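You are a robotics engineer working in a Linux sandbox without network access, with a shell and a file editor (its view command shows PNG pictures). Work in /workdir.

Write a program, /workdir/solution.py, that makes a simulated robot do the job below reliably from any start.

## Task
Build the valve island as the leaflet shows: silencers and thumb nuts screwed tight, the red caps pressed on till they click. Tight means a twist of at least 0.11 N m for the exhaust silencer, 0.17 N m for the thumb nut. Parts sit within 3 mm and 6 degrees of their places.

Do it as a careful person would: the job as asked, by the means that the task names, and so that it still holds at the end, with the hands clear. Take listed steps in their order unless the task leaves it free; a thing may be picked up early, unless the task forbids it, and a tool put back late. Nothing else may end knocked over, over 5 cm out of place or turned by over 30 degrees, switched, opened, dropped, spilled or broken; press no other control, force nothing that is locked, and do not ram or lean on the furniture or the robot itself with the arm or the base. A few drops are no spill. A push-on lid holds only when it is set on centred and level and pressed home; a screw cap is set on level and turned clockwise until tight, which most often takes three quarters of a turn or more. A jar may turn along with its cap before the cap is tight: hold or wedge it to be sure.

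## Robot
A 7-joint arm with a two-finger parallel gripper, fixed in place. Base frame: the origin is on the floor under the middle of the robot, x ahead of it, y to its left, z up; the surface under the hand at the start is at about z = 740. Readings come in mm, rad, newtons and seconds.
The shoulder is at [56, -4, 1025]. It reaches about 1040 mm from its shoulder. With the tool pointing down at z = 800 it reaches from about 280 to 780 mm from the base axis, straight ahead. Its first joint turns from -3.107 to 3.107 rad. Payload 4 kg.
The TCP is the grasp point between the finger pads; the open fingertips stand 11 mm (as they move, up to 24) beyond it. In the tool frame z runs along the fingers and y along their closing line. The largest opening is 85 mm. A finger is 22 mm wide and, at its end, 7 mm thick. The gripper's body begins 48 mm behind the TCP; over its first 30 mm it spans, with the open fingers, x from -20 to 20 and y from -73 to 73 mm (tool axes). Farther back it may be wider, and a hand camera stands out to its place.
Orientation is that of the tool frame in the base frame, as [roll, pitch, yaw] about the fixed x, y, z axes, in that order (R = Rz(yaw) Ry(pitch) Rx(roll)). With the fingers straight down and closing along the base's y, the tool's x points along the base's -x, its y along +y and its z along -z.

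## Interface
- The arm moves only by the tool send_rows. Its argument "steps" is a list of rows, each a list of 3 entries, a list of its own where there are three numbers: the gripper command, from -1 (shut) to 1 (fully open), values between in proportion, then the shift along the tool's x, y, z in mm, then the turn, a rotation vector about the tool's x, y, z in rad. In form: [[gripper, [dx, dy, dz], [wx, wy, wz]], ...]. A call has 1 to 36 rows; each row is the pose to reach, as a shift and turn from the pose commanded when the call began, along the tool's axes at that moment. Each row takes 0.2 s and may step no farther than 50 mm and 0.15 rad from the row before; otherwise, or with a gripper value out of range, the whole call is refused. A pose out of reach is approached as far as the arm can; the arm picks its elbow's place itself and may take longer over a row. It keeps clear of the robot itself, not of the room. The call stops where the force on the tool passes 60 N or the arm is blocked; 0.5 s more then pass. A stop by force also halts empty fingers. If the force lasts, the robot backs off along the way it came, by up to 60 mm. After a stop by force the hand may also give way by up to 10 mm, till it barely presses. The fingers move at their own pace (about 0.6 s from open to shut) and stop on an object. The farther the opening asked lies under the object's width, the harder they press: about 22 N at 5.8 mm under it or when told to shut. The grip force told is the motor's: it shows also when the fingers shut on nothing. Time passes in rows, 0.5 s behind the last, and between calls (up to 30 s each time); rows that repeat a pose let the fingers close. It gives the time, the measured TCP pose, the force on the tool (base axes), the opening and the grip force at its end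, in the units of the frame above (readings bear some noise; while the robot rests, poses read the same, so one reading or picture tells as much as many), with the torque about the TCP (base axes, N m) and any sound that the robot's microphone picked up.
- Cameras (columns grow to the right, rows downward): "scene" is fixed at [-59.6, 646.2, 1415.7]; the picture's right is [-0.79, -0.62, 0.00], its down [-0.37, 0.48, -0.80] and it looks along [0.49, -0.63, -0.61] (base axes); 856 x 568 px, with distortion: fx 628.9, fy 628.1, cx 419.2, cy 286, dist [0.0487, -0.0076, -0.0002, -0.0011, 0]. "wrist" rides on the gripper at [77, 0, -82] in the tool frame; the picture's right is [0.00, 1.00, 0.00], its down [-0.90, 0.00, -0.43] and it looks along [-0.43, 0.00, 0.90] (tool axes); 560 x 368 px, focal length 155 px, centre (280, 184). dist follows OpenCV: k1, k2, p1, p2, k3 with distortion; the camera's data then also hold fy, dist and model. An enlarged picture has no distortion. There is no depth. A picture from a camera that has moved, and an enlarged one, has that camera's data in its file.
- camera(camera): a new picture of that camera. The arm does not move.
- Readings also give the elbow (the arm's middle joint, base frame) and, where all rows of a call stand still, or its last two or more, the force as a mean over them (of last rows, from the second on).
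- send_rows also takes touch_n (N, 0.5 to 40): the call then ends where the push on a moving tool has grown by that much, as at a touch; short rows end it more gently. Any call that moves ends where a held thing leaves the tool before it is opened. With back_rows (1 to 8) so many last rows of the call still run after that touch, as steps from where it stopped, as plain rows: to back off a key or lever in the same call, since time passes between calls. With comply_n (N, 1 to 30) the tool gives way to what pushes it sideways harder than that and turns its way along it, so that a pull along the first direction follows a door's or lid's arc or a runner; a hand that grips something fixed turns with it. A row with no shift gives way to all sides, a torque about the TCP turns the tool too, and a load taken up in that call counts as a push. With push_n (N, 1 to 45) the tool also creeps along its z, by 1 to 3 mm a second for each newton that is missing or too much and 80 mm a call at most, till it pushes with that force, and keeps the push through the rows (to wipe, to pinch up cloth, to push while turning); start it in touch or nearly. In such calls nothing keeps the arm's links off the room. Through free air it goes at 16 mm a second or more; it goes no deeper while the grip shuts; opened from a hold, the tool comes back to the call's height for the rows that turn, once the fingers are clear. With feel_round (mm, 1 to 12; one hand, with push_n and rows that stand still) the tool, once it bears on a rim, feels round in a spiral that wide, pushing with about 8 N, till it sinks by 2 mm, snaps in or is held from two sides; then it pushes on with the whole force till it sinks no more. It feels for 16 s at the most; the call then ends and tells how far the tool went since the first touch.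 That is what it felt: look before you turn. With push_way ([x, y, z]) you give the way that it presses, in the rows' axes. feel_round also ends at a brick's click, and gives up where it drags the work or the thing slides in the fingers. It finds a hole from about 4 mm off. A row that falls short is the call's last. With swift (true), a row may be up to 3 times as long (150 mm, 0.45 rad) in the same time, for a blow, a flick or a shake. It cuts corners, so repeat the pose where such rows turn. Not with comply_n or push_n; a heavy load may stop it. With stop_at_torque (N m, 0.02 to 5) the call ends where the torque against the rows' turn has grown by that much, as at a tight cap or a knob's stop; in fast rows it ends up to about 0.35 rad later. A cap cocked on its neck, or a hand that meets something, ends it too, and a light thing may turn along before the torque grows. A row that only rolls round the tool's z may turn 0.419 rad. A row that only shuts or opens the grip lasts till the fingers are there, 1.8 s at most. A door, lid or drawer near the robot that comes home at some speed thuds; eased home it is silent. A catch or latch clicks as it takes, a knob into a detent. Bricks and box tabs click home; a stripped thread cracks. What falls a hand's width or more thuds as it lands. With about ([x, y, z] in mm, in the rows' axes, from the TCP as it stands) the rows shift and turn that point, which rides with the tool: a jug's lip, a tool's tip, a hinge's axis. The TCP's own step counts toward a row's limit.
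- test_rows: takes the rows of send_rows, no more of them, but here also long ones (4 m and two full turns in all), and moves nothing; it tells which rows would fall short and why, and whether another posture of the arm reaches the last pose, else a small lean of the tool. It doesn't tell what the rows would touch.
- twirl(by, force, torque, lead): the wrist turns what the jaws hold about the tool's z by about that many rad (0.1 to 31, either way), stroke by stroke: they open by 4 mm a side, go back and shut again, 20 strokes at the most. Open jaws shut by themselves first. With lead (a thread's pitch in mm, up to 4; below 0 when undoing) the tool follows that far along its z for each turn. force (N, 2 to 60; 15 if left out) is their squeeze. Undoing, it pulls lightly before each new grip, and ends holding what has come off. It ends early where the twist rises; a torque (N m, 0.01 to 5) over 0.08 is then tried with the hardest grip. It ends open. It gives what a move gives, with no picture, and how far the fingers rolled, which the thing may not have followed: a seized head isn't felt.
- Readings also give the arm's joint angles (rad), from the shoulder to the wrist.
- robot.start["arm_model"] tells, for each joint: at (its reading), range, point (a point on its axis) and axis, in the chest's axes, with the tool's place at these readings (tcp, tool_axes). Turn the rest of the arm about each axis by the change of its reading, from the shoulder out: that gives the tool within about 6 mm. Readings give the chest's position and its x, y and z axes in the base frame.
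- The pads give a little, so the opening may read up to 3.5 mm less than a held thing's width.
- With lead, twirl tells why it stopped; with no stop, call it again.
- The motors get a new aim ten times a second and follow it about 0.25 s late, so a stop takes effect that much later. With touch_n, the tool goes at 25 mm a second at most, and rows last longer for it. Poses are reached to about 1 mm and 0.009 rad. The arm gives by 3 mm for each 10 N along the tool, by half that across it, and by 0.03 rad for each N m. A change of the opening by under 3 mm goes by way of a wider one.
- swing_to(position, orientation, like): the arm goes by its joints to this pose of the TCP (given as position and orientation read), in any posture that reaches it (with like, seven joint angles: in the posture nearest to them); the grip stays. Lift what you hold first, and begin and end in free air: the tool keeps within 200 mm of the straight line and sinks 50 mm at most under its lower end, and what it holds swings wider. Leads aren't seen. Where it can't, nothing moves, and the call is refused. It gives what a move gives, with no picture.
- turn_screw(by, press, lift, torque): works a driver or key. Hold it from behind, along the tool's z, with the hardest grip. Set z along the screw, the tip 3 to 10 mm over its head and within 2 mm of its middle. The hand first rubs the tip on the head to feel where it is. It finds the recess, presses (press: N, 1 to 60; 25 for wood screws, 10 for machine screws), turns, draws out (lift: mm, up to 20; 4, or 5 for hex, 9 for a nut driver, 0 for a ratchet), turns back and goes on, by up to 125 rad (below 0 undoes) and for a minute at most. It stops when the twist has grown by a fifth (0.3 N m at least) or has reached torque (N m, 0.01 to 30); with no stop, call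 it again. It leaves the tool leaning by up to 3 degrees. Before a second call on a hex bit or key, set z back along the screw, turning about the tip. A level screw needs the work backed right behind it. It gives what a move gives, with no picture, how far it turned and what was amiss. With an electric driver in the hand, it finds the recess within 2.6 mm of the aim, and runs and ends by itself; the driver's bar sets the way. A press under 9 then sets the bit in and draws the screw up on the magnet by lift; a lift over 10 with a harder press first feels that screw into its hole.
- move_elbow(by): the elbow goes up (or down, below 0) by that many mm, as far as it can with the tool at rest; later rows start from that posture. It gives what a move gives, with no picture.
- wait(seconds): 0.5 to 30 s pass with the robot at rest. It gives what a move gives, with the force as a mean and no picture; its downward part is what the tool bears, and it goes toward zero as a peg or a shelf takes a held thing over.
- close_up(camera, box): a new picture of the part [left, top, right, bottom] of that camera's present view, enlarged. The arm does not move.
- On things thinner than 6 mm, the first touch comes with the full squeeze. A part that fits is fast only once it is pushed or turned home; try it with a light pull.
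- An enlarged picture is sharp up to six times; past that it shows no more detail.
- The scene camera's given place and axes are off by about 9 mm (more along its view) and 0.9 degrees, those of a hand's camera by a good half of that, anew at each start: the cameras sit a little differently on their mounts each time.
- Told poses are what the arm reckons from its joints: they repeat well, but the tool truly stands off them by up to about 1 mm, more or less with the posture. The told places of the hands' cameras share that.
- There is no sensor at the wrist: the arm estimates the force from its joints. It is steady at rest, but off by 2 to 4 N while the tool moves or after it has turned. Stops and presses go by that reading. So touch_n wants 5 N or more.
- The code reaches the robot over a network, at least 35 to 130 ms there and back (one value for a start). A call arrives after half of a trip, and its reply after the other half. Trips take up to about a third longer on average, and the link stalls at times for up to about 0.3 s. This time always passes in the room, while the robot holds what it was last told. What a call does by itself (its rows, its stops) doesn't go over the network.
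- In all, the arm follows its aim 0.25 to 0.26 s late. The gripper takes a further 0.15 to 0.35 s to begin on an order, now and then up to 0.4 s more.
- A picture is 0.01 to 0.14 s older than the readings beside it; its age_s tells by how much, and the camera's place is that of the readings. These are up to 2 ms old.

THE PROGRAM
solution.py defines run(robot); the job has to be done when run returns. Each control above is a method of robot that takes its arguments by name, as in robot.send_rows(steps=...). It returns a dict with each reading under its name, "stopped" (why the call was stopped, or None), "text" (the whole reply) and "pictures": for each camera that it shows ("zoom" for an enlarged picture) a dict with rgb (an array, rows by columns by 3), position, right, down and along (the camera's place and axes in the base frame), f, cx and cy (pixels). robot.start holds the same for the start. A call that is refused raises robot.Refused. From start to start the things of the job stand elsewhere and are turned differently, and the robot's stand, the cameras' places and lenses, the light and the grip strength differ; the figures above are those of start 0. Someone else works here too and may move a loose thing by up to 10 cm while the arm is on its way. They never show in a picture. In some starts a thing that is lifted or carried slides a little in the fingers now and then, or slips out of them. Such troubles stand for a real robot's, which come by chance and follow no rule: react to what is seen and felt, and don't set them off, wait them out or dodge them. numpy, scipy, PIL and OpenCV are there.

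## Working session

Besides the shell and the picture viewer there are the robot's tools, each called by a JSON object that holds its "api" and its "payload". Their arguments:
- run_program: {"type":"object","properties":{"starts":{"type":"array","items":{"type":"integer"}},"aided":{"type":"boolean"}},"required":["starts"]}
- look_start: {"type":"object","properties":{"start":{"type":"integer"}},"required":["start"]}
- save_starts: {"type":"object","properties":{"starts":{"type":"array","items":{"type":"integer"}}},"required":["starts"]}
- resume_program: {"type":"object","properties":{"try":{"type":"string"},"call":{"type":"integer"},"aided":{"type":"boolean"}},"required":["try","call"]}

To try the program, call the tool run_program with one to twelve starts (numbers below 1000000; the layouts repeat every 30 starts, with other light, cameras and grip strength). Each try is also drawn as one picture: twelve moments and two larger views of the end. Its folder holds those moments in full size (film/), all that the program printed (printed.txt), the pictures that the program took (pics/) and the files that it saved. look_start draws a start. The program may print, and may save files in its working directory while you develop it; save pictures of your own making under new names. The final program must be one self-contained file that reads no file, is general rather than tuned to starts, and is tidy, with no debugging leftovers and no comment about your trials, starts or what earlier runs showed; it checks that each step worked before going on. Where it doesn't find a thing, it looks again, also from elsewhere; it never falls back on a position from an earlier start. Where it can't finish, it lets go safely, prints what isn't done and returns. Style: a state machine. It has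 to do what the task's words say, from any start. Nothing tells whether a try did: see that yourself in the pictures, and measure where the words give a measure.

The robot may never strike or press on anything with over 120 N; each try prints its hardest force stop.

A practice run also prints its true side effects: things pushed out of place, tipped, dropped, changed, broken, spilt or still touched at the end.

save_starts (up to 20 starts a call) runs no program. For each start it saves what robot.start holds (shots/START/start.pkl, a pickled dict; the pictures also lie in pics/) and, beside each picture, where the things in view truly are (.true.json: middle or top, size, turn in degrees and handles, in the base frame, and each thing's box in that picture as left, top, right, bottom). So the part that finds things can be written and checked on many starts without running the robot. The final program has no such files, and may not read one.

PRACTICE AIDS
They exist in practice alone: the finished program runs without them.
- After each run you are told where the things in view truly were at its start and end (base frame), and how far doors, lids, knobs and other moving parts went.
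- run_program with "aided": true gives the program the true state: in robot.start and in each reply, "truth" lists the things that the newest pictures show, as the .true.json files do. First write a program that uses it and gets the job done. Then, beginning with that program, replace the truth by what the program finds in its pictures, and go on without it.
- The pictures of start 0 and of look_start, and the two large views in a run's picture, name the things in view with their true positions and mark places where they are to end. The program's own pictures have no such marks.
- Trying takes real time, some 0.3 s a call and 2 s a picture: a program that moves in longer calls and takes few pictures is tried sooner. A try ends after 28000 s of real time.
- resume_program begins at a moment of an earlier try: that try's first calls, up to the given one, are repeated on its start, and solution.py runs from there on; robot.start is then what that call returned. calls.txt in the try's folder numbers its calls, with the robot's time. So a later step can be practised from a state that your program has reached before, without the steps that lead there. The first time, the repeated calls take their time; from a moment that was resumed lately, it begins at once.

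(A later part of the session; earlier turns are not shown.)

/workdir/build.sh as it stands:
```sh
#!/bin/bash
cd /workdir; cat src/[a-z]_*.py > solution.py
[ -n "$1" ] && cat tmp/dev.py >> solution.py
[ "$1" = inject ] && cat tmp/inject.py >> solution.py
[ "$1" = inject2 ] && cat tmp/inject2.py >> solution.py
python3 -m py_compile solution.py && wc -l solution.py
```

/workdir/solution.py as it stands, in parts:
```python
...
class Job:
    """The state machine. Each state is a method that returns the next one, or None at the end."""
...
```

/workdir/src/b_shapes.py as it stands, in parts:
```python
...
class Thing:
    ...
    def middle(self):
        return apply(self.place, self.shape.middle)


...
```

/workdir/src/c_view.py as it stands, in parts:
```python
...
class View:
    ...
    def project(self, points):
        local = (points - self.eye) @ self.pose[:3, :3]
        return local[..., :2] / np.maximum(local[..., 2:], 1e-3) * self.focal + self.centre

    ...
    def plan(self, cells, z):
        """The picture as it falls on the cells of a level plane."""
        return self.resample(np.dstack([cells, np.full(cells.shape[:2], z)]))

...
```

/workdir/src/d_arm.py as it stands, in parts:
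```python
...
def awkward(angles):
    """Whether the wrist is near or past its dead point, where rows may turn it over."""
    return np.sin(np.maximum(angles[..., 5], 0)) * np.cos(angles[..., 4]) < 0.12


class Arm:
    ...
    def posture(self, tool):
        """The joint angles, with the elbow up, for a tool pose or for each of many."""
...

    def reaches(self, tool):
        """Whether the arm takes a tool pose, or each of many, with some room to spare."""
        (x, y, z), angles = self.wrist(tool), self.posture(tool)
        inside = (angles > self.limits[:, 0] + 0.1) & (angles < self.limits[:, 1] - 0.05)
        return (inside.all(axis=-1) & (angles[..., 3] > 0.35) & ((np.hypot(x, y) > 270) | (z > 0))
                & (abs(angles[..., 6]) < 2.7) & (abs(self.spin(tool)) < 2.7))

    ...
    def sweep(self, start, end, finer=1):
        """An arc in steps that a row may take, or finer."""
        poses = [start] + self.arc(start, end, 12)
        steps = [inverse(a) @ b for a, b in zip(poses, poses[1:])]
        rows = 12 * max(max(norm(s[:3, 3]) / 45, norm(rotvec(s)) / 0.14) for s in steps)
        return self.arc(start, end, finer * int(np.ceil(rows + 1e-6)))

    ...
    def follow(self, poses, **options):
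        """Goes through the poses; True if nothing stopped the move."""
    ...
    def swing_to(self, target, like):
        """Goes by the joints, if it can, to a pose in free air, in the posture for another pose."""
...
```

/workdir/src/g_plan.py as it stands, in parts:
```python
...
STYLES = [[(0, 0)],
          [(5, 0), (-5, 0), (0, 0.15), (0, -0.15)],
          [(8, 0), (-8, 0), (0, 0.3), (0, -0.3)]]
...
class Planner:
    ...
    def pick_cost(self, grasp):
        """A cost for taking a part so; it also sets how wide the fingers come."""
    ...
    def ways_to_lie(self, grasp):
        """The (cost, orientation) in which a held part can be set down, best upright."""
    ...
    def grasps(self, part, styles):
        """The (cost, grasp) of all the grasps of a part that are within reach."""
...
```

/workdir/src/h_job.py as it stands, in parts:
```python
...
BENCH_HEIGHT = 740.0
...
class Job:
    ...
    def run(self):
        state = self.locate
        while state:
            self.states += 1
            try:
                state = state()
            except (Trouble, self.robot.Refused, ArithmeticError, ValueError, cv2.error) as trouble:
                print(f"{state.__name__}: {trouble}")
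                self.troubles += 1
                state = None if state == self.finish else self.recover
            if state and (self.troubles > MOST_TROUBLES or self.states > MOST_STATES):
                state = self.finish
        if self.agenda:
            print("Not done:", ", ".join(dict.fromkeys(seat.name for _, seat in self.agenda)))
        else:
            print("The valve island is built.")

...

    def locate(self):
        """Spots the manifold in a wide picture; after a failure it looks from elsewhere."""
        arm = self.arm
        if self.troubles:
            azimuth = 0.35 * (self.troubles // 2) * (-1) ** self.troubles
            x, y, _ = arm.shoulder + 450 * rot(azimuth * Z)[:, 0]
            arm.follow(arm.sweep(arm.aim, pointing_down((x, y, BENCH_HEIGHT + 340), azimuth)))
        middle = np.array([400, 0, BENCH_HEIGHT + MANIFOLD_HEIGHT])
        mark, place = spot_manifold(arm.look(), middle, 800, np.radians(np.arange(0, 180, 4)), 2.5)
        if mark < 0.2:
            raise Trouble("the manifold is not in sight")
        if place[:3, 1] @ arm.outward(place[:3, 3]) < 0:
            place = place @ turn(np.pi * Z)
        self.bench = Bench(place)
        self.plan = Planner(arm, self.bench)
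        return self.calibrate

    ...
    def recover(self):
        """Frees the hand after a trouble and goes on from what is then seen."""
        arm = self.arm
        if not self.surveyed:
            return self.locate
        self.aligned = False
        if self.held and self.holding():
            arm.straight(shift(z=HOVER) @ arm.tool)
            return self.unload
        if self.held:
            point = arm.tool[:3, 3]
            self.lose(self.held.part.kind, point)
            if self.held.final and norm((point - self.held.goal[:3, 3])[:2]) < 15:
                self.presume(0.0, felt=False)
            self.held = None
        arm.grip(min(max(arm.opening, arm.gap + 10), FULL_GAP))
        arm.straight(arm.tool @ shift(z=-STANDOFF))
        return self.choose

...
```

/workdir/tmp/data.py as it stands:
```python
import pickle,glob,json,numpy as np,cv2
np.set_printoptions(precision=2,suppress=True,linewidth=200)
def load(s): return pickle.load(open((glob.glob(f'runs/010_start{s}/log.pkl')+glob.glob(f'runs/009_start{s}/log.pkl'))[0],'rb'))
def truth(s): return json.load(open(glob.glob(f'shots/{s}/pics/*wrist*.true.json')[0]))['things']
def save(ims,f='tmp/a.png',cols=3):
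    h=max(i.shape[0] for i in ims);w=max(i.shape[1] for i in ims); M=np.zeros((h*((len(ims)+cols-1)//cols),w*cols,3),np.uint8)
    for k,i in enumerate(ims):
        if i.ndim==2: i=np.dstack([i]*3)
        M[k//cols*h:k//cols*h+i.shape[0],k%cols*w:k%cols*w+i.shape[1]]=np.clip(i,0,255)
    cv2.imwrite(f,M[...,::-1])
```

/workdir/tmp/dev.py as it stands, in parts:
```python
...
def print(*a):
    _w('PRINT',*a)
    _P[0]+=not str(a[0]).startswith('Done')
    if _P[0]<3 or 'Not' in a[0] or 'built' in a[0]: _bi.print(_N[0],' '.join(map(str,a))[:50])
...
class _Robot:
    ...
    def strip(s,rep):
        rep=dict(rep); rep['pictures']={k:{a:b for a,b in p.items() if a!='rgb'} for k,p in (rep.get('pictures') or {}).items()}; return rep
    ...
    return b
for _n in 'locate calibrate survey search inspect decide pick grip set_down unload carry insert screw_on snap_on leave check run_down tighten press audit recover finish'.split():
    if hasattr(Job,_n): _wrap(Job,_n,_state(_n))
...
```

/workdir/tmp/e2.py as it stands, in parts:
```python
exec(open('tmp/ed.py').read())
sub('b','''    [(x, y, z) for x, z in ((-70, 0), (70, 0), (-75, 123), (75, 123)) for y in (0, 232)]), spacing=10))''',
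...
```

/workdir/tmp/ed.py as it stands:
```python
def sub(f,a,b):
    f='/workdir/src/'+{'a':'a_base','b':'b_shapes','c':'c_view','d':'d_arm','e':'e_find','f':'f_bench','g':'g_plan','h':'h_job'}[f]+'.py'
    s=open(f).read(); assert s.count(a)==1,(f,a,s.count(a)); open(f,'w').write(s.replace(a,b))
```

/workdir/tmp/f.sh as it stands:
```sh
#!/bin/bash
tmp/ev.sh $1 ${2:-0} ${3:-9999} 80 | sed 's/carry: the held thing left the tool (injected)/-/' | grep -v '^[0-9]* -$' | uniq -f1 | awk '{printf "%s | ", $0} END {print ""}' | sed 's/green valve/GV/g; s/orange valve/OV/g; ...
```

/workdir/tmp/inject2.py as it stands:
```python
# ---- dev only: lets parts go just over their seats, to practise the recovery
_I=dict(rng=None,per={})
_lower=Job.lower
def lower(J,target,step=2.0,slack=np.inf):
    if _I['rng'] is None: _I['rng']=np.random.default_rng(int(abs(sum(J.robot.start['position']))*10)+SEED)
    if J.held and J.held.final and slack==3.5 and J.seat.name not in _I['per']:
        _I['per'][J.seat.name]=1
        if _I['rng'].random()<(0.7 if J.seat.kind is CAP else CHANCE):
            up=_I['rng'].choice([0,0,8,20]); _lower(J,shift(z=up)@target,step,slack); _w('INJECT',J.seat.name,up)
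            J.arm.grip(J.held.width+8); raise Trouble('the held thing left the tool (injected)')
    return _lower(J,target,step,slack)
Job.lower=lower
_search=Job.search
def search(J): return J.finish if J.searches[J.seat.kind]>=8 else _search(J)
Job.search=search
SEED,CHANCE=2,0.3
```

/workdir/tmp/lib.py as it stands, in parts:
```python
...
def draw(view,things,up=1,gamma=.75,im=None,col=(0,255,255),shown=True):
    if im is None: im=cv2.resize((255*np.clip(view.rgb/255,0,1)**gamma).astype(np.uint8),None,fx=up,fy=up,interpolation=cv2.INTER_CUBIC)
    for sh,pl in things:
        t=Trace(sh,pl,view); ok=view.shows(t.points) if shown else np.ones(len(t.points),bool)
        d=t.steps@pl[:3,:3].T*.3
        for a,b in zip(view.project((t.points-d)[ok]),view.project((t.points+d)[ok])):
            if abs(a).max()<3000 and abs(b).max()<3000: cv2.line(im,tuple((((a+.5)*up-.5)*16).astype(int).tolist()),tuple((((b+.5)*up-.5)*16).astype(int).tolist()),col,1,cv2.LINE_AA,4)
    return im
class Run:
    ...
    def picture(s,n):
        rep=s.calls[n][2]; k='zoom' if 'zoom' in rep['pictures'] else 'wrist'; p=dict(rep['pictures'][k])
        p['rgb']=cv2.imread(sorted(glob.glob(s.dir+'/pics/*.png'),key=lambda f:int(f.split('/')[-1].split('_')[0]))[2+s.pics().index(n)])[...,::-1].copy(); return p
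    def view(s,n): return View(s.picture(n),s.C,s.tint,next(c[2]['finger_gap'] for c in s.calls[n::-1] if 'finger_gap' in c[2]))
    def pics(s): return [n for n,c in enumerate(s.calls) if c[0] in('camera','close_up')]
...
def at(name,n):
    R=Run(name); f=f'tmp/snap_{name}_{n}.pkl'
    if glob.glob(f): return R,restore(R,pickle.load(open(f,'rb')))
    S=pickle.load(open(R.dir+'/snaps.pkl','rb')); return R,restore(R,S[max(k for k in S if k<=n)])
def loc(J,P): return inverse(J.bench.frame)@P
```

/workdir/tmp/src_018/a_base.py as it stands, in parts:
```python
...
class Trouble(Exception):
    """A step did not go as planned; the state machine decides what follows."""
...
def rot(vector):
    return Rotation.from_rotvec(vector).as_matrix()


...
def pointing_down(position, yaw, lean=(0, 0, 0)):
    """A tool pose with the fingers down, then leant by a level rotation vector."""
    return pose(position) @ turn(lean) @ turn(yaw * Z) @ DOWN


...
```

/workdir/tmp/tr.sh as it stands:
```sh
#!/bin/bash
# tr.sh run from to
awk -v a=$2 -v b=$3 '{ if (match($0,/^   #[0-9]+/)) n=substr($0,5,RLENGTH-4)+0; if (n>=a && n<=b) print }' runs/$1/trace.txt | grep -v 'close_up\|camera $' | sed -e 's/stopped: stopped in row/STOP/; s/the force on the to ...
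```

```bash
cd /workdir; tmp/tr.sh 020_start96 0 60 190; cat > tmp/q.py <<'E'
exec(open('tmp/lib.py').read())
R=Run('020_start96')
for n in range(0,24):
    c=R.calls[n]
    if c[0] in('camera','close_up'): continue
    print(n,c[0],np.round(c[2]['position']),np.round(c[2]['orientation'],2),np.round(c[2]['joint angles'],2),c[2].get('stopped'))
print(R.calls[11][2]['text'][:900])
E
python3 tmp/q.py
```

```text
locate [] cpu 1 
calibrate [] cpu 3 
   #2 t6 20  [60.2,-47.1,217.9] gap 85.1 F [0.4,3.0,-0.5] j3 2.23 j7 -0.37
   #3 t9 8  [-22.6,0.1,189.7] gap 85.1 F [0.5,3.1,-0.3] j3 2.09 j7 -1.82
   #4 t10 move_ 0 {'by': 200} [-22.3,-0.1,189.9] gap 85.1 F [0.4,3.1,-0.3] j3 2.09 j7 -1.82
   #6 t11 3  [20.0,0.5,150.2] gap 85.1 F [-0.5,1.3,-0.5] j3 2.01 j7 -1.55
   #7 t13 move_ 0 {'by': 200} [20.7,0.3,149.8] gap 85.1 F [0.0,2.0,-0.8] j3 2.54 j7 -1.21
   #9 t16 13  [-29.7,-30.8,128.1] gap 85.1 F [-0.5,2.5,-0.2] j3 1.56 j7 -1.06
   #10 t17 1  [-29.8,-30.8,128.4] gap 85.1 F [-0.6,2.5,-0.0] j3 1.57 j7 -1.06
   #11 t18 3  [-29.9,-32.1,127.8] gap 85.1 F [0.3,2.9,-0.1] j3 1.61 j7 -1.02
PRINT calibrate: the arm fell short
recover [] cpu 3 
locate [] cpu 3 
   #12 t20 8  [192.2,-156.4,308.6] gap 85.1 F [0.1,2.1,-0.3] j3 1.41 j7 -0.74
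calibrate [] cpu 4 
   #14 t24 7  [-21.9,-0.1,188.5] gap 85.1 F [0.3,1.7,-0.4] j3 1.84 j7 -1.96
   #15 t26 move_ 0 {'by': 200} [-22.4,0.1,189.0] gap 85.1 F [-0.3,1.9,-0.6] j3 2.12 j7 -1.79
   #17 t27 3  [20.6,0.5,149.4] gap 85.1 F [-0.8,2.0,-1.6] j3 2.03 j7 -1.53
   #18 t29 move_ 0 {'by': 200} [20.5,0.0,149.5] gap 85.1 F [-1.6,2.5,-1.8] j3 2.45 j7 -1.26
   #20 t32 13  [-32.4,-33.2,127.2] gap 85.1 F [0.2,1.7,0.4] j3 1.56 j7 -1.01
   #21 t33 1  [-32.4,-33.2,127.4] gap 85.1 F [0.3,1.9,0.6] j3 1.56 j7 -1.01
   #22 t34 2  [-31.4,-33.7,127.4] gap 85.1 F [0.2,2.1,0.7] j3 1.55 j7 -1.00
PRINT calibrate: the arm fell short
recover [] cpu 4 
locate [] cpu 4 
   #23 t35 5  [58.9,-57.7,309.8] gap 85.1 F [-1.3,1.0,-0.8] j3 1.47 j7 -0.71
calibrate [] cpu 6 
   #25 t40 8  [-21.6,-0.1,188.3] gap 85.1 F [-0.1,2.1,-1.6] j3 1.91 j7 -1.93
   #26 t41 move_ 0 {'by': 200} [-22.0,0.2,188.6] gap 85.1 F [-0.2,1.8,-1.3] j3 2.09 j7 -1.82
   #28 t42 3  [19.8,0.8,150.4] gap 85.1 F [-0.9,2.1,-1.4] j3 2.00 j7 -1.56
   #29 t44 move_ 0 {'by': 200} [20.2,0.2,150.1] gap 85.1 F [-1.0,1.2,-3.1] j3 2.52 j7 -1.22
   #31 t47 13  [-31.7,-31.8,126.6] gap 85.1 F [0.7,2.2,0.3] j3 1.62 j7 -1.02
   #32 t48 1  [-31.7,-31.6,126.8] gap 85.1 F [0.4,2.0,0.3] j3 1.62 j7 -1.02
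   #33 t49 2  [-30.8,-31.8,127.3] gap 85.1 F [0.3,1.5,0.4] j3 1.63 j7 -1.01
PRINT calibrate: the arm fell short
recover [] cpu 6 
locate [] cpu 6 
   #34 t53 11  [277.0,-283.3,308.9] gap 85.1 F [-0.6,2.7,-0.2] j3 1.43 j7 -0.74
calibrate [] cpu 8 
   #36 t58 10  [-21.0,-1.0,189.0] gap 85.1 F [0.2,2.3,-0.8] j3 1.83 j7 -1.96
   #37 t59 move_ 0 {'by': 200} [-21.2,-0.7,189.0] gap 85.1 F [0.1,2.3,-0.2] j3 2.17 j7 -1.75
   #39 t61 3  [20.1,0.6,150.3] gap 85.1 F [-2.2,3.3,-1.3] j3 2.09 j7 -1.48
   #40 t62 move_ 0 {'by': 200} [20.3,-0.1,150.1] gap 85.1 F [-1.6,2.9,-1.1] j3 2.56 j7 -1.18
   #42 t66 13  [-35.2,-34.3,126.3] gap 85.1 F [0.4,2.7,0.7] j3 1.57 j7 -0.99
   #43 t68 1  [-35.1,-34.2,126.3] gap 85.1 F [0.4,2.7,0.4] j3 1.60 j7 -0.98
   #44 t69 1  [-35.1,-34.4,126.3] gap 85.1 F [0.5,2.9,0.4] j3 1.57 j7 -0.99
PRINT calibrate: the arm fell short
recover [] cpu 8 
locate [] cpu 8 
   #45 t71 5  [-94.9,-7.7,308.6] gap 85.1 F [0.3,1.1,-0.8] j3 1.50 j7 -0.69
calibrate [] cpu 10 
   #47 t75 11  [-22.5,-0.1,189.7] gap 85.1 F [-0.1,2.5,0.3] j3 1.96 j7 -1.90
   #48 t76 move_ 0 {'by': 200} [-22.5,-0.2,189.5] gap 85.1 F [-0.6,2.3,-0.3] j3 2.05 j7 -1.84
   #50 t78 3  [20.4,0.6,150.0] gap 85.1 F [0.0,1.9,-2.1] j3 1.97 j7 -1.59
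   #51 t80 move_ 0 {'by': 200} [20.7,0.2,149.4] gap 85.1 F [-1.3,2.0,-2.5] j3 2.44 j7 -1.28
   #53 t83 13  [-30.1,-30.7,127.6] gap 85.1 F [0.7,1.8,-0.1] j3 1.61 j7 -1.06
   #54 t84 1  [-29.9,-31.0,128.2] gap 85.1 F [0.6,1.7,0.1] j3 1.61 j7 -1.06
   #55 t85 3  [-28.7,-30.5,127.9] gap 85.1 F [0.6,1.7,-0.5] j3 1.63 j7 -1.05
PRINT calibrate: the arm fell short
recover [] cpu 10 
locate [] cpu 10 
   #56 t89 14  [321.6,-436.2,308.0] gap 85.1 F [-0.7,2.8,-1.0] j3 1.45 j7 -0.72
calibrate [] cpu 11 
   #58 t94 14  [-22.7,0.5,190.0] gap 85.1 F [-0.3,1.5,-1.2] j3 1.86 j7 -1.94
   #59 t96 move_ 0 {'by': 200} [-21.6,0.3,190.0] gap 85.1 F [-0.5,1.5,-0.4] j3 2.21 j7 -1.72
0 start [ 474.  -51. 1061.] [-3.14  0.   -3.14] [ 2.14 -0.78  1.44  1.53  0.78  1.7   2.5 ] None
2 send_rows [491. 169. 989.] [-3.14  0.    0.35] [ 2.9  -0.55  2.23  1.54  0.44  1.28 -0.37] None
3 send_rows [464. 260. 961.] [-3.14  0.   -0.77] [ 3.06 -0.68  2.09  1.54  0.6   1.28 -1.82] None
4 move_elbow [464. 260. 961.] [-3.14  0.   -0.77] [ 3.06 -0.67  2.09  1.54  0.6   1.28 -1.82] None
6 send_rows [495. 231. 921.] [-3.14  0.35 -0.76] [ 2.85 -0.92  2.01  1.43  0.47  1.31 -1.55] None
7 move_elbow [496. 230. 921.] [-3.14  0.35 -0.76] [ 3.06 -0.72  2.54  1.42  0.07  1.23 -1.21] None
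9 send_rows [438. 243. 899.] [ 2.92 -0.04  0.64] [ 3.05 -1.08  1.56  1.81  1.24  1.64 -1.06] None
10 send_rows [438. 243. 900.] [ 2.92 -0.04  0.64] [ 3.05 -1.08  1.57  1.8   1.24  1.64 -1.06] None
11 send_rows [436. 242. 899.] [ 2.9  -0.04  0.67] [ 3.06 -1.04  1.61  1.81  1.22  1.6  -1.02] None
12 send_rows [ 510.   -1. 1080.] [-3.14 -0.    0.  ] [ 2.36 -0.85  1.41  1.38  0.87  1.81 -0.74] None
14 send_rows [464. 252. 960.] [ 3.14  0.   -0.77] [ 2.97 -0.8   1.84  1.55  0.78  1.39 -1.96] None
15 move_elbow [464. 253. 960.] [ 3.14  0.   -0.77] [ 3.05 -0.66  2.12  1.55  0.58  1.26 -1.79] None
17 send_rows [496. 223. 920.] [-3.14  0.34 -0.76] [ 2.84 -0.9   2.03  1.44  0.46  1.29 -1.53] None
18 move_elbow [495. 223. 921.] [ 3.14  0.34 -0.77] [ 3.   -0.74  2.45  1.43  0.13  1.24 -1.26] None
20 send_rows [434. 236. 898.] [ 2.88 -0.03  0.73] [ 3.06 -1.08  1.56  1.84  1.26  1.66 -1.01] None
21 send_rows [434. 236. 898.] [ 2.88 -0.03  0.73] [ 3.06 -1.08  1.56  1.84  1.26  1.66 -1.01] None
22 send_rows [434. 235. 898.] [ 2.88 -0.03  0.74] [ 3.06 -1.08  1.56  1.84  1.26  1.66 -1.  ] None
23 send_rows [ 483.  155. 1081.] [ 3.14 -0.    0.35] [ 2.71 -0.81  1.47  1.37  0.83  1.78 -0.71] None
clock: 17.9
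position: [436.5, 242.4, 898.9]
orientation: [2.904, -0.035, 0.672]
contact_force: [0.3, 2.9, -0.1]
moment: [-0.59, 0.02, -0.21]
finger_gap: 85.1
finger_force: 0.1
joint angles: [3.063, -1.042, 1.613, 1.81, 1.218, 1.6, -1.021]
elbow: [420.1, -16.0, 1242.0]
out of reach, approached as far as the arm can: row 1 (row 1: joint 1 at its end (1 is at the shoulder); short by 3.0 mm and 0.052 rad)
joints allow a turn about the tool's z of: [2.094, -4.014]
chest position: [0.0, -0.1, 1024.9]
chest axes: [[1.0, 0.0, 0.0], [0.0, 1.0, 0.0], [0.0, 0.0, 1.0]]
```

```bash
cd /workdir; cat > tmp/joints.py <<'E'
import glob,pickle,numpy as np
seen={}
for f in glob.glob('shots/*/start.pkl'): seen[int(f.split('/')[1].strip('start'))]=pickle.load(open(f,'rb'))
for f in glob.glob('runs/*/log.pkl'):
    s=int(f.split('/')[1].split('start')[1].split('_')[0])
    if s not in seen: seen[s]=pickle.load(open(f,'rb'))[0][2]
import sys
odd=0
for s in sorted(seen):
    r=seen[s]; j=np.array(r['joint angles'])
    if len(sys.argv)>1 and abs(j[2])<.3 and j[1]>-.1 and abs(j[4])<.3 and j[5]>0.5 and j[3]>0: continue
    print(s,np.round(r['position']).astype(int).tolist(),np.round(j,2).tolist())
print(len(seen))
E
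python3 tmp/joints.py
```

```text
0 [348, -301, 1069] [-0.8, 0.26, 0.01, 1.48, -0.0, 1.4, -2.33]
1 [365, 263, 1079] [0.55, 0.23, -0.21, 1.49, 0.05, 1.42, 2.38]
2 [454, 73, 1093] [-0.58, 0.4, -1.14, 1.44, 0.36, 1.53, 2.6]
3 [312, 339, 1080] [0.9, 0.26, -0.03, 1.44, 0.01, 1.44, 2.2]
4 [223, 400, 1021] [1.18, 0.32, -0.0, 1.56, 0.0, 1.26, 1.96]
5 [396, -350, 995] [-0.78, 0.46, 0.05, 1.43, -0.02, 1.26, -2.31]
6 [365, 280, 1011] [0.62, 0.29, -0.16, 1.63, 0.05, 1.22, 2.35]
7 [454, -71, 1097] [0.11, 0.21, 0.37, 1.47, -0.08, 1.48, -2.88]
8 [239, 401, 1039] [1.14, 0.32, -0.01, 1.49, 0.0, 1.33, 1.99]
9 [455, 51, 1024] [-0.62, 0.43, -1.08, 1.63, 0.39, 1.32, 2.62]
10 [76, 368, 1087] [1.52, 0.14, 0.0, 1.58, 0.0, 1.43, 1.62]
11 [486, 95, 1077] [-0.43, 0.49, -1.07, 1.38, 0.42, 1.52, 2.54]
12 [120, 444, 1067] [1.53, 0.33, 0.14, 1.39, -0.04, 1.42, 1.75]
13 [360, 286, 1096] [0.68, 0.25, -0.11, 1.41, 0.03, 1.48, 2.36]
14 [242, 391, 1010] [1.14, 0.32, 0.01, 1.58, -0.0, 1.23, 2.01]
15 [25, 459, 1015] [1.63, 0.39, -0.02, 1.47, 0.01, 1.28, 1.49]
16 [445, 252, 992] [0.26, 0.45, -0.48, 1.51, 0.22, 1.23, 2.37]
17 [421, 203, 1094] [0.0, 0.32, -0.72, 1.4, 0.21, 1.5, 2.43]
18 [227, 400, 1078] [1.13, 0.3, -0.06, 1.4, 0.02, 1.44, 1.95]
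19 [482, 252, 1048] [0.28, 0.48, -0.42, 1.27, 0.19, 1.43, 2.45]
32 [443, 124, 1055] [-0.44, 0.42, -1.11, 1.54, 0.38, 1.42, 2.45]
38 [388, 246, 1087] [0.37, 0.26, -0.36, 1.45, 0.09, 1.45, 2.41]
41 [532, 79, 1000] [-0.36, 0.6, -0.9, 1.42, 0.47, 1.35, 2.58]
60 [396, 242, 1097] [0.38, 0.26, -0.33, 1.4, 0.09, 1.49, 2.44]
63 [344, 305, 1090] [0.78, 0.25, -0.05, 1.43, 0.01, 1.47, 2.31]
66 [58, 372, 1095] [1.55, 0.14, -0.02, 1.55, 0.0, 1.45, 1.57]
67 [90, 451, 990] [1.46, 0.39, -0.06, 1.56, 0.02, 1.2, 1.61]
69 [298, 350, 1030] [0.95, 0.29, -0.02, 1.56, 0.01, 1.29, 2.17]
79 [539, -69, 1025] [0.3, 0.49, 0.74, 1.38, -0.33, 1.39, -2.71]
90 [456, 304, 1051] [0.56, 0.47, -0.16, 1.23, 0.07, 1.44, 2.43]
93 [334, 316, 1086] [0.82, 0.26, -0.04, 1.43, 0.01, 1.45, 2.28]
96 [474, -51, 1061] [2.14, -0.78, 1.44, 1.53, 0.78, 1.7, 2.5]
97 [469, 54, 1090] [-0.67, 0.56, -1.39, 1.41, 0.55, 1.61, 2.48]
99 [460, 207, 1024] [0.07, 0.42, -0.61, 1.47, 0.24, 1.32, 2.44]
109 [527, 134, 1084] [-0.14, 0.52, -0.76, 1.18, 0.35, 1.57, 2.59]
35
```

{"api": "save_starts", "payload": {"starts": [1020,1021,1022,1023,1024,1025,1026,1027,1028,1029,1030,1031,1032,1033,1034,1035,1036,1037,1038,1039]}}

```text
shots/1020: start.pkl, pics/000_scene.true.json, pics/000_wrist.true.json
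shots/1021: start.pkl, pics/000_scene.true.json, pics/000_wrist.true.json
shots/1022: start.pkl, pics/000_scene.true.json, pics/000_wrist.true.json
shots/1023: start.pkl, pics/000_scene.true.json, pics/000_wrist.true.json
shots/1024: start.pkl, pics/000_scene.true.json, pics/000_wrist.true.json
shots/1025: start.pkl, pics/000_scene.true.json, pics/000_wrist.true.json
shots/1026: start.pkl, pics/000_scene.true.json, pics/000_wrist.true.json
shots/1027: start.pkl, pics/000_scene.true.json, pics/000_wrist.true.json
shots/1028: start.pkl, pics/000_scene.true.json, pics/000_wrist.true.json
shots/1029: start.pkl, pics/000_scene.true.json, pics/000_wrist.true.json
shots/1030: start.pkl, pics/000_scene.true.json, pics/000_wrist.true.json
shots/1031: start.pkl, pics/000_scene.true.json, pics/000_wrist.true.json
shots/1032: start.pkl, pics/000_scene.true.json, pics/000_wrist.true.json
shots/1033: start.pkl, pics/000_scene.true.json, pics/000_wrist.true.json
shots/1034: start.pkl, pics/000_scene.true.json, pics/000_wrist.true.json
shots/1035: start.pkl, pics/000_scene.true.json, pics/000_wrist.true.json
shots/1036: start.pkl, pics/000_scene.true.json, pics/000_wrist.true.json
shots/1037: start.pkl, pics/000_scene.true.json, pics/000_wrist.true.json
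shots/1038: start.pkl, pics/000_scene.true.json, pics/000_wrist.true.json
shots/1039: start.pkl, pics/000_scene.true.json, pics/000_wrist.true.json
```

```bash
cd /workdir; python3 tmp/joints.py | awk '$1>=1000'
```

```text
1020 [488, 67, 1007] [-0.46, 0.49, -0.93, 1.56, 0.4, 1.3, 2.61]
1021 [269, 373, 1095] [1.06, 0.27, 0.0, 1.38, -0.0, 1.49, 2.09]
1022 [240, 391, 1006] [1.14, 0.33, 0.01, 1.59, -0.0, 1.22, 2.01]
1023 [325, 326, 1031] [0.86, 0.28, -0.04, 1.57, 0.01, 1.28, 2.24]
1024 [434, 154, 1011] [-0.15, 0.35, -0.74, 1.65, 0.25, 1.24, 2.51]
1025 [350, 263, 1047] [0.62, 0.22, -0.14, 1.61, 0.03, 1.31, 2.38]
1026 [243, 390, 1060] [1.12, 0.3, -0.01, 1.46, 0.0, 1.39, 2.01]
1027 [480, 254, 1001] [0.31, 0.5, -0.38, 1.38, 0.19, 1.29, 2.44]
1028 [456, 67, 1068] [-0.6, 0.41, -1.13, 1.51, 0.38, 1.45, 2.6]
1029 [500, 39, 1025] [-0.6, 0.6, -1.18, 1.48, 0.55, 1.43, 2.56]
1030 [347, 236, 1084] [0.46, 0.16, -0.27, 1.57, 0.04, 1.42, 2.41]
1031 [454, 134, 1060] [-0.32, 0.4, -0.96, 1.49, 0.33, 1.42, 2.49]
1032 [459, 24, 1077] [-0.79, 0.69, -1.61, 1.49, 0.69, 1.66, 2.38]
1033 [317, 333, 1009] [0.89, 0.3, -0.03, 1.62, 0.01, 1.22, 2.22]
1034 [227, 400, 1077] [1.14, 0.3, -0.05, 1.41, 0.02, 1.44, 1.96]
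1035 [247, 388, 1007] [1.11, 0.33, -0.02, 1.59, 0.01, 1.23, 2.02]
1036 [256, 382, 1001] [1.09, 0.33, -0.0, 1.61, 0.0, 1.2, 2.05]
1037 [205, 367, 1006] [1.19, 0.25, 0.0, 1.71, 0.0, 1.19, 1.95]
1038 [286, 343, 1063] [0.97, 0.24, -0.02, 1.52, 0.0, 1.38, 2.15]
1039 [394, 345, 989] [0.77, 0.45, -0.04, 1.46, 0.02, 1.23, 2.33]
```

{"api": "save_starts", "payload": {"starts": [1050,1051,1052,1053,1054,1055,1056,1057,1058,1059,1060,1061,1062,1063,1064,1065,1066,1067,1068,1069]}}

```text
shots/1050: start.pkl, pics/000_scene.true.json, pics/000_wrist.true.json
shots/1051: start.pkl, pics/000_scene.true.json, pics/000_wrist.true.json
shots/1052: start.pkl, pics/000_scene.true.json, pics/000_wrist.true.json
shots/1053: start.pkl, pics/000_scene.true.json, pics/000_wrist.true.json
shots/1054: start.pkl, pics/000_scene.true.json, pics/000_wrist.true.json
shots/1055: start.pkl, pics/000_scene.true.json, pics/000_wrist.true.json
shots/1056: start.pkl, pics/000_scene.true.json, pics/000_wrist.true.json
shots/1057: start.pkl, pics/000_scene.true.json, pics/000_wrist.true.json
shots/1058: start.pkl, pics/000_scene.true.json, pics/000_wrist.true.json
shots/1059: start.pkl, pics/000_scene.true.json, pics/000_wrist.true.json
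shots/1060: start.pkl, pics/000_scene.true.json, pics/000_wrist.true.json
shots/1061: start.pkl, pics/000_scene.true.json, pics/000_wrist.true.json
shots/1062: start.pkl, pics/000_scene.true.json, pics/000_wrist.true.json
shots/1063: start.pkl, pics/000_scene.true.json, pics/000_wrist.true.json
shots/1064: start.pkl, pics/000_scene.true.json, pics/000_wrist.true.json
shots/1065: start.pkl, pics/000_scene.true.json, pics/000_wrist.true.json
shots/1066: start.pkl, pics/000_scene.true.json, pics/000_wrist.true.json
shots/1067: start.pkl, pics/000_scene.true.json, pics/000_wrist.true.json
shots/1068: start.pkl, pics/000_scene.true.json, pics/000_wrist.true.json
shots/1069: start.pkl, pics/000_scene.true.json, pics/000_wrist.true.json
```

{"api": "save_starts", "payload": {"starts": [1080,1081,1082,1083,1084,1085,1086,1087,1088,1089,1090,1091,1092,1093,1094,1095,1096,1097,1098,1099]}}

```text
shots/1080: start.pkl, pics/000_scene.true.json, pics/000_wrist.true.json
shots/1081: start.pkl, pics/000_scene.true.json, pics/000_wrist.true.json
shots/1082: start.pkl, pics/000_scene.true.json, pics/000_wrist.true.json
shots/1083: start.pkl, pics/000_scene.true.json, pics/000_wrist.true.json
shots/1084: start.pkl, pics/000_scene.true.json, pics/000_wrist.true.json
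shots/1085: start.pkl, pics/000_scene.true.json, pics/000_wrist.true.json
shots/1086: start.pkl, pics/000_scene.true.json, pics/000_wrist.true.json
shots/1087: start.pkl, pics/000_scene.true.json, pics/000_wrist.true.json
shots/1088: start.pkl, pics/000_scene.true.json, pics/000_wrist.true.json
shots/1089: start.pkl, pics/000_scene.true.json, pics/000_wrist.true.json
shots/1090: start.pkl, pics/000_scene.true.json, pics/000_wrist.true.json
shots/1091: start.pkl, pics/000_scene.true.json, pics/000_wrist.true.json
shots/1092: start.pkl, pics/000_scene.true.json, pics/000_wrist.true.json
shots/1093: start.pkl, pics/000_scene.true.json, pics/000_wrist.true.json
shots/1094: start.pkl, pics/000_scene.true.json, pics/000_wrist.true.json
shots/1095: start.pkl, pics/000_scene.true.json, pics/000_wrist.true.json
shots/1096: start.pkl, pics/000_scene.true.json, pics/000_wrist.true.json
shots/1097: start.pkl, pics/000_scene.true.json, pics/000_wrist.true.json
shots/1098: start.pkl, pics/000_scene.true.json, pics/000_wrist.true.json
shots/1099: start.pkl, pics/000_scene.true.json, pics/000_wrist.true.json
```

{"api": "save_starts", "payload": {"starts": [1110,1111,1112,1113,1114,1115,1116,1117,1118,1119,1120,1121,1122,1123,1124,1125,1126,1127,1128,1129]}}

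```text
shots/1110: start.pkl, pics/000_scene.true.json, pics/000_wrist.true.json
shots/1111: start.pkl, pics/000_scene.true.json, pics/000_wrist.true.json
shots/1112: start.pkl, pics/000_scene.true.json, pics/000_wrist.true.json
shots/1113: start.pkl, pics/000_scene.true.json, pics/000_wrist.true.json
shots/1114: start.pkl, pics/000_scene.true.json, pics/000_wrist.true.json
shots/1115: start.pkl, pics/000_scene.true.json, pics/000_wrist.true.json
shots/1116: start.pkl, pics/000_scene.true.json, pics/000_wrist.true.json
shots/1117: start.pkl, pics/000_scene.true.json, pics/000_wrist.true.json
shots/1118: start.pkl, pics/000_scene.true.json, pics/000_wrist.true.json
shots/1119: start.pkl, pics/000_scene.true.json, pics/000_wrist.true.json
shots/1120: start.pkl, pics/000_scene.true.json, pics/000_wrist.true.json
shots/1121: start.pkl, pics/000_scene.true.json, pics/000_wrist.true.json
shots/1122: start.pkl, pics/000_scene.true.json, pics/000_wrist.true.json
shots/1123: start.pkl, pics/000_scene.true.json, pics/000_wrist.true.json
shots/1124: start.pkl, pics/000_scene.true.json, pics/000_wrist.true.json
shots/1125: start.pkl, pics/000_scene.true.json, pics/000_wrist.true.json
shots/1126: start.pkl, pics/000_scene.true.json, pics/000_wrist.true.json
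shots/1127: start.pkl, pics/000_scene.true.json, pics/000_wrist.true.json
shots/1128: start.pkl, pics/000_scene.true.json, pics/000_wrist.true.json
shots/1129: start.pkl, pics/000_scene.true.json, pics/000_wrist.true.json
```

```bash
cd /workdir; cat > tmp/joints2.py <<'E'
exec(open('tmp/joints.py').read().split('import sys')[0])
P=np.array([seen[s]['position'] for s in seen]); print(len(seen),P.min(0),P.max(0))
for s in sorted(seen):
    r=seen[s]; j=np.array(r['joint angles'])
    if abs(j[2])>1.15 or j[1]<0.1 or j[5]<.9 or j[3]<0 or abs(j[6])>2.7 or r['position'][1]<0: print(s,s%30,np.round(r['position']).astype(int).tolist(),np.round(r['orientation'],2).tolist(),np.round(j,2).tolist())
print(seen[0]['arm_model']['range'])
E
python3 tmp/joints2.py
```

```text
115 [   3.5 -349.7  987.9] [ 539.2  489.2 1097.2]
0 0 [348, -301, 1069] [3.14, 0.0, -3.14] [-0.8, 0.26, 0.01, 1.48, -0.0, 1.4, -2.33]
5 5 [396, -350, 995] [3.14, 0.0, -3.14] [-0.78, 0.46, 0.05, 1.43, -0.02, 1.26, -2.31]
7 7 [454, -71, 1097] [3.14, 0.0, 3.14] [0.11, 0.21, 0.37, 1.47, -0.08, 1.48, -2.88]
79 19 [539, -69, 1025] [3.14, 0.0, -3.14] [0.3, 0.49, 0.74, 1.38, -0.33, 1.39, -2.71]
96 6 [474, -51, 1061] [-3.14, 0.0, -3.14] [2.14, -0.78, 1.44, 1.53, 0.78, 1.7, 2.5]
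97 7 [469, 54, 1090] [3.14, 0.0, 3.14] [-0.67, 0.56, -1.39, 1.41, 0.55, 1.61, 2.48]
1029 9 [500, 39, 1025] [3.14, -0.0, 3.14] [-0.6, 0.6, -1.18, 1.48, 0.55, 1.43, 2.56]
1032 12 [459, 24, 1077] [-3.14, 0.0, 3.14] [-0.79, 0.69, -1.61, 1.49, 0.69, 1.66, 2.38]
1050 0 [458, -44, 1083] [3.14, 0.0, -3.14] [2.12, -0.76, 1.37, 1.52, 0.75, 1.74, 2.48]
1059 9 [451, 88, 1081] [3.14, 0.0, -3.14] [-0.56, 0.42, -1.17, 1.48, 0.39, 1.5, 2.53]
1061 11 [416, -117, 1076] [3.14, 0.0, 3.14] [0.24, 0.17, 0.67, 1.61, -0.11, 1.4, -2.7]
1069 19 [455, -298, 1040] [3.14, 0.0, -3.14] [-0.37, 0.47, 0.46, 1.3, -0.2, 1.42, -2.32]
1080 0 [400, -228, 1095] [-3.14, 0.0, -3.14] [-0.27, 0.23, 0.42, 1.45, -0.09, 1.48, -2.45]
1086 6 [460, 9, 1037] [3.14, 0.0, -3.14] [-0.82, 0.83, -1.71, 1.59, 0.82, 1.66, 2.28]
1087 7 [434, 120, 1076] [3.14, 0.0, 3.14] [-0.5, 0.41, -1.2, 1.51, 0.38, 1.48, 2.44]
1089 9 [436, -207, 1060] [3.14, 0.0, -3.14] [-0.08, 0.31, 0.6, 1.48, -0.18, 1.4, -2.46]
1091 11 [460, 4, 1041] [3.14, 0.0, -3.14] [-0.83, 0.81, -1.7, 1.58, 0.81, 1.66, 2.31]
1099 19 [447, -308, 994] [3.14, 0.0, 3.14] [-0.46, 0.49, 0.35, 1.4, -0.17, 1.28, -2.32]
1115 5 [452, -86, 1046] [3.14, 0.0, -3.14] [0.21, 0.24, 0.56, 1.61, -0.13, 1.33, -2.78]
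1117 7 [539, -71, 993] [3.14, 0.0, -3.14] [0.29, 0.51, 0.7, 1.46, -0.33, 1.3, -2.7]
1121 11 [522, -202, 989] [3.14, 0.0, 3.14] [0.01, 0.57, 0.72, 1.39, -0.38, 1.33, -2.42]
1129 19 [474, -265, 1005] [-3.14, 0.0, -3.14] [-0.24, 0.49, 0.55, 1.4, -0.26, 1.32, -2.35]
[[-3.05433, 3.05433], [-2.19911, 2.19911], [-3.05433, 3.05433], [0.03491, 2.53073], [-3.05433, 3.05433], [-2.04204, 2.04204], [-3.05433, 3.05433]]
```

```bash
cd /workdir; cat > tmp/q.py <<'E'
import glob,pickle,numpy as np
out=[]
for f in sorted(glob.glob('runs/01[4-9]*/log.pkl')+glob.glob('runs/02*/log.pkl')):
    L=[c[2] for c in pickle.load(open(f,'rb')) if isinstance(c[2],dict) and 'joint angles' in c[2]]
    J=np.array([c['joint angles'] for c in L[6:]]); P=np.array([c['position'] for c in L[6:]])
    if len(J)==0: continue
    d=J[:,0]-np.arctan2(P[:,1]+4,P[:,0]-56)
    out.append('%s j3 %.2f d %.2f j2min %.2f'%(f.split('/')[1],abs(J[:,2]).max(),abs(d).max(),J[:,1].min()))
print(' | '.join(out))
E
python3 tmp/q.py; grep -n "LEAFLET =" -A6 src/b_shapes.py; tmp/f.sh 020_start90 700 825 1500
```

```text
014_start0 j3 1.21 d 0.79 j2min -0.01 | 014_start10 j3 0.97 d 0.59 j2min 0.22 | 014_start11 j3 1.05 d 0.85 j2min 0.07 | 014_start12 j3 0.69 d 0.40 j2min 0.40 | 014_start2 j3 0.83 d 0.63 j2min 0.14 | 014_start3 j3 0.86 d 0.72 j2min 0.12 | 014_start6 j3 0.98 d 0.74 j2min 0.10 | 014_start7 j3 0.76 d 0.44 j2min 0.26 | 014_start8 j3 0.75 d 0.66 j2min 0.25 | 014_start9 j3 0.99 d 0.62 j2min 0.14 | 015_start1 j3 2.05 d 1.38 j2min 0.43 | 015_start11 j3 1.02 d 0.73 j2min 0.07 | 015_start13 j3 0.83 d 0.54 j2min 0.30 | 015_start14 j3 0.83 d 0.50 j2min 0.16 | 015_start15 j3 0.62 d 0.43 j2min 0.42 | 015_start16 j3 1.85 d 1.29 j2min 0.45 | 015_start17 j3 0.74 d 0.44 j2min 0.38 | 015_start18 j3 0.90 d 0.53 j2min 0.15 | 015_start2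 j3 2.13 d 1.39 j2min 0.13 | 015_start4 j3 0.83 d 0.57 j2min 0.14 | 015_start5 j3 1.09 d 1.09 j2min 0.07 | 015_start8 j3 0.83 d 0.75 j2min 0.25 | 016_start1 j3 1.65 d 1.07 j2min 0.08 | 016_start2 j3 1.76 d 1.03 j2min 0.08 | 017_start1 j3 0.67 d 0.68 j2min 0.35 | 017_start13 j3 0.97 d 0.96 j2min 0.30 | 017_start14 j3 1.05 d 0.77 j2min 0.00 | 017_start15 j3 0.80 d 0.84 j2min 0.36 | 017_start16 j3 0.76 d 0.97 j2min 0.45 | 017_start17 j3 0.73 d 0.45 j2min 0.40 | 017_start19 j3 1.04 d 0.69 j2min 0.01 | 017_start2 j3 0.87 d 0.71 j2min 0.14 | 017_start4 j3 0.86 d 0.70 j2min 0.18 | 017_start8 j3 0.74 d 0.55 j2min 0.12 | 018_start1 j3 0.70 d 0.36 j2min 0.45 | 018_start13 j3 0.88 d 0.55 j2min 0.19 | 018_start14 j3 0.85 d 0.75 j2min 0.15 | 018_start15 j3 0.72 d 0.43 j2min 0.39 | 018_start16 j3 0.71 d 0.44 j2min 0.35 | 018_start17 j3 0.86 d 0.98 j2min 0.35 | 018_start18 j3 1.01 d 0.55 j2min 0.16 | 018_start32 j3 0.99 d 0.81 j2min 0.14 | 018_start38 j3 1.20 d 0.64 j2min 0.25 | 018_start4 j3 0.88 d 0.56 j2min 0.16 | 018_start41 j3 1.05 d 0.67 j2min 0.07 | 018_start5 j3 1.09 d 0.67 j2min 0.06 | 019_start60 j3 1.12 d 0.68 j2min -0.02 | 019_start63 j3 0.98 d 1.06 j2min 0.12 | 019_start66 j3 0.78 d 0.67 j2min 0.10 | 019_start67 j3 0.81 d 0.44 j2min 0.26 | 019_start69 j3 0.95 d 0.59 j2min 0.14 | 019_start79 j3 1.07 d 1.03 j2min 0.01 | 020_start109 j3 1.05 d 0.93 j2min 0.00 | 020_start90 j3 1.01 d 1.03 j2min -0.02 | 020_start93 j3 0.91 d 0.86 j2min 0.12 | 020_start96 j3 2.95 d 3.19 j2min -1.15 | 020_start97 j3 0.74 d 0.51 j2min 0.27 | 020_start99 j3 1.08 d 0.65 j2min 0.15
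187:LEAFLET = Kind("leaflet", "bright", loose=False, shape=Shape(Solid(
188-    [(x, y, z) for x in (-210, 210) for y, z in ((0, 0), (4, 0), (153, 264), (157, 264))]),
189-    spacing=10))
190-HOLDER = Kind("holder", "grey", loose=False, twins=(Z,), shape=Shape(
191-    box((-47, 47), (-17.5, 17.5), (0, 12)),
192-    *[spot(5, 12, (x, 0), plain=False) for x in (-30, 30)], spacing=4))
193-REST = Kind("bar rest", "dark", loose=False, twins=(Z,), shape=Shape(
701 d CAP(L) 0.88 [2,131,-23] | 701 > o30 t25 [10,125,-28] up 1.0 | 719 d CAP 0.88 [8,124,-31] | 740 d CAP 0.87 [-495,165,-31] | 751 INJECT CAP on valve 5 0 | 752 insert: the held thing left the tool (injected) | 774 check: the CAP on valve 5 NOT | 776 s | 784 ASKEW [80,-7,47] 3 CAP(L) 0.92 [77,-8,50] up -0.76 | 788 d CAP(L) 0.92 [77,-8,50] | 788 decide: no way to take the CAP | 794 d CAP(L) 0.91 [77,-8,50] | 794 decide: no way to take the CAP | 800 d CAP(L) 0.92 [77,-7,50] | 800 decide: no way to take the CAP | 806 d CAP(L) 0.91 [77,-8,50] | 806 decide: no way to take the CAP | 812 d CAP(L) 0.91 [77,-8,50] | 812 decide: no way to take the CAP | 818 d CAP(L) 0.91 [77,-8,50] | 818 decide: no way to take the CAP | 824 d CAP(L) 0.91 [77,-8,50] | 824 decide: no way to take the CAP | 825 Not done: CAP on valve 5 | 
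```

```bash
cd /workdir; cat > tmp/e.py <<'E'
exec(open('tmp/ed.py').read())
sub('h','''    def locate(self):
        """Spots the manifold in a wide picture; after a failure it looks from elsewhere."""
        arm = self.arm
        if self.troubles:
            azimuth = 0.35 * (self.troubles // 2) * (-1) ** self.troubles
            x, y, _ = arm.shoulder + 450 * rot(azimuth * Z)[:, 0]
            arm.follow(arm.sweep(arm.aim, pointing_down((x, y, BENCH_HEIGHT + 340), azimuth)))
        middle''','''    def unfold(self):
        """Goes to a lookout high over the bench, another after each failure, in a plain posture."""
        arm = self.arm
        azimuth = 0.35 * (self.troubles // 2) * (-1) ** self.troubles
        x, y, _ = arm.shoulder + 450 * rot(azimuth * Z)[:, 0]
        lookout = pointing_down((x, y, BENCH_HEIGHT + 360), azimuth)
        arm.follow(arm.sweep(arm.aim, lookout))
        if not arm.plain():
            arm.swing_to(lookout, lookout)
        if not arm.plain():
            raise Trouble("the arm cannot take its working posture")
        return self.locate

    def locate(self):
        """Spots the manifold in a wide picture."""
        arm = self.arm
        middle''')
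sub('h','''        state = self.locate
''','''        state = self.locate if self.arm.plain() else self.unfold
''')
sub('h','''        if not self.surveyed:
            return self.locate
''','''        if not self.surveyed:
            return self.unfold
''')
sub('d','''    def reaches(self, tool):''','''    def plain(self):
        """Whether the arm is in such a posture now, with shoulder and wrist not bent backward."""
        return self.joints[1] > 0 and not awkward(self.joints)

    def reaches(self, tool):''')
E
python3 tmp/e.py; sed -i "s/'locate calibrate/'unfold locate calibrate/" tmp/dev.py
cat > tmp/q.py <<'E'
exec(open('tmp/lib.py').read())
R,J=at('020_start90',788)
p=J.part
ims=[]
for n in R.pics():
    if 777<=n<=788:
        v=R.view(n); c=v.project(p.middle[None])[0].astype(int); im=draw(v,[],up=1); x,y=np.clip(c,[70,70],[490,298]); ims.append(cv2.resize(im[y-70:y+70,x-70:x+70],None,fx=2.5,fy=2.5,interpolation=cv2.INTER_CUBIC))
save(ims,cols=3)
print(loc(J,p.place).round(2))
for st in STYLES:
    G=list(J.plan.grasps(p,st)); print(len(G),sum(J.plan.pick_cost(g)<np.inf for c,g in G),sum(len(list(J.plan.ways_to_lie(g)))>0 for c,g in G))
E
OMP_NUM_THREADS=1 python3 tmp/q.py
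```

```text
[[-0.42  0.64  0.64 77.28]
 [ 0.87  0.47  0.1  -7.77]
 [-0.24  0.6  -0.76 49.92]
 [ 0.    0.    0.    1.  ]]
81 0 81
307 0 307
287 0 287
```

View /workdir/tmp/a.png

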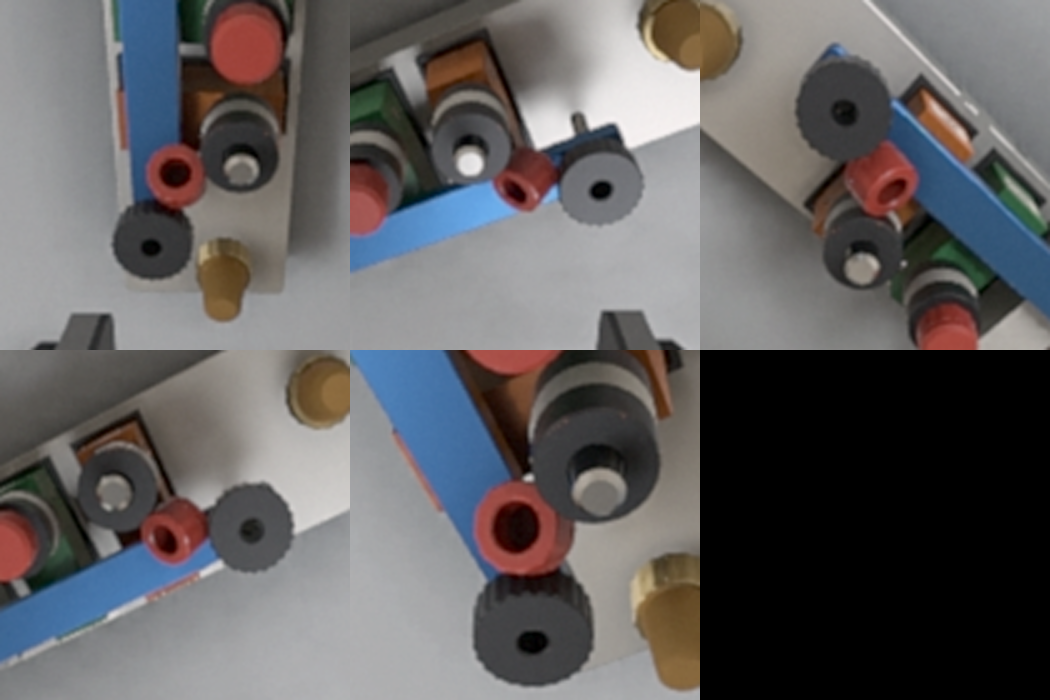

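```bash
cd /workdir; ./build.sh dev; cat >> solution.py <<'E'
Job.choose=lambda J: J.finish
E
```

```text
2268 solution.py
```

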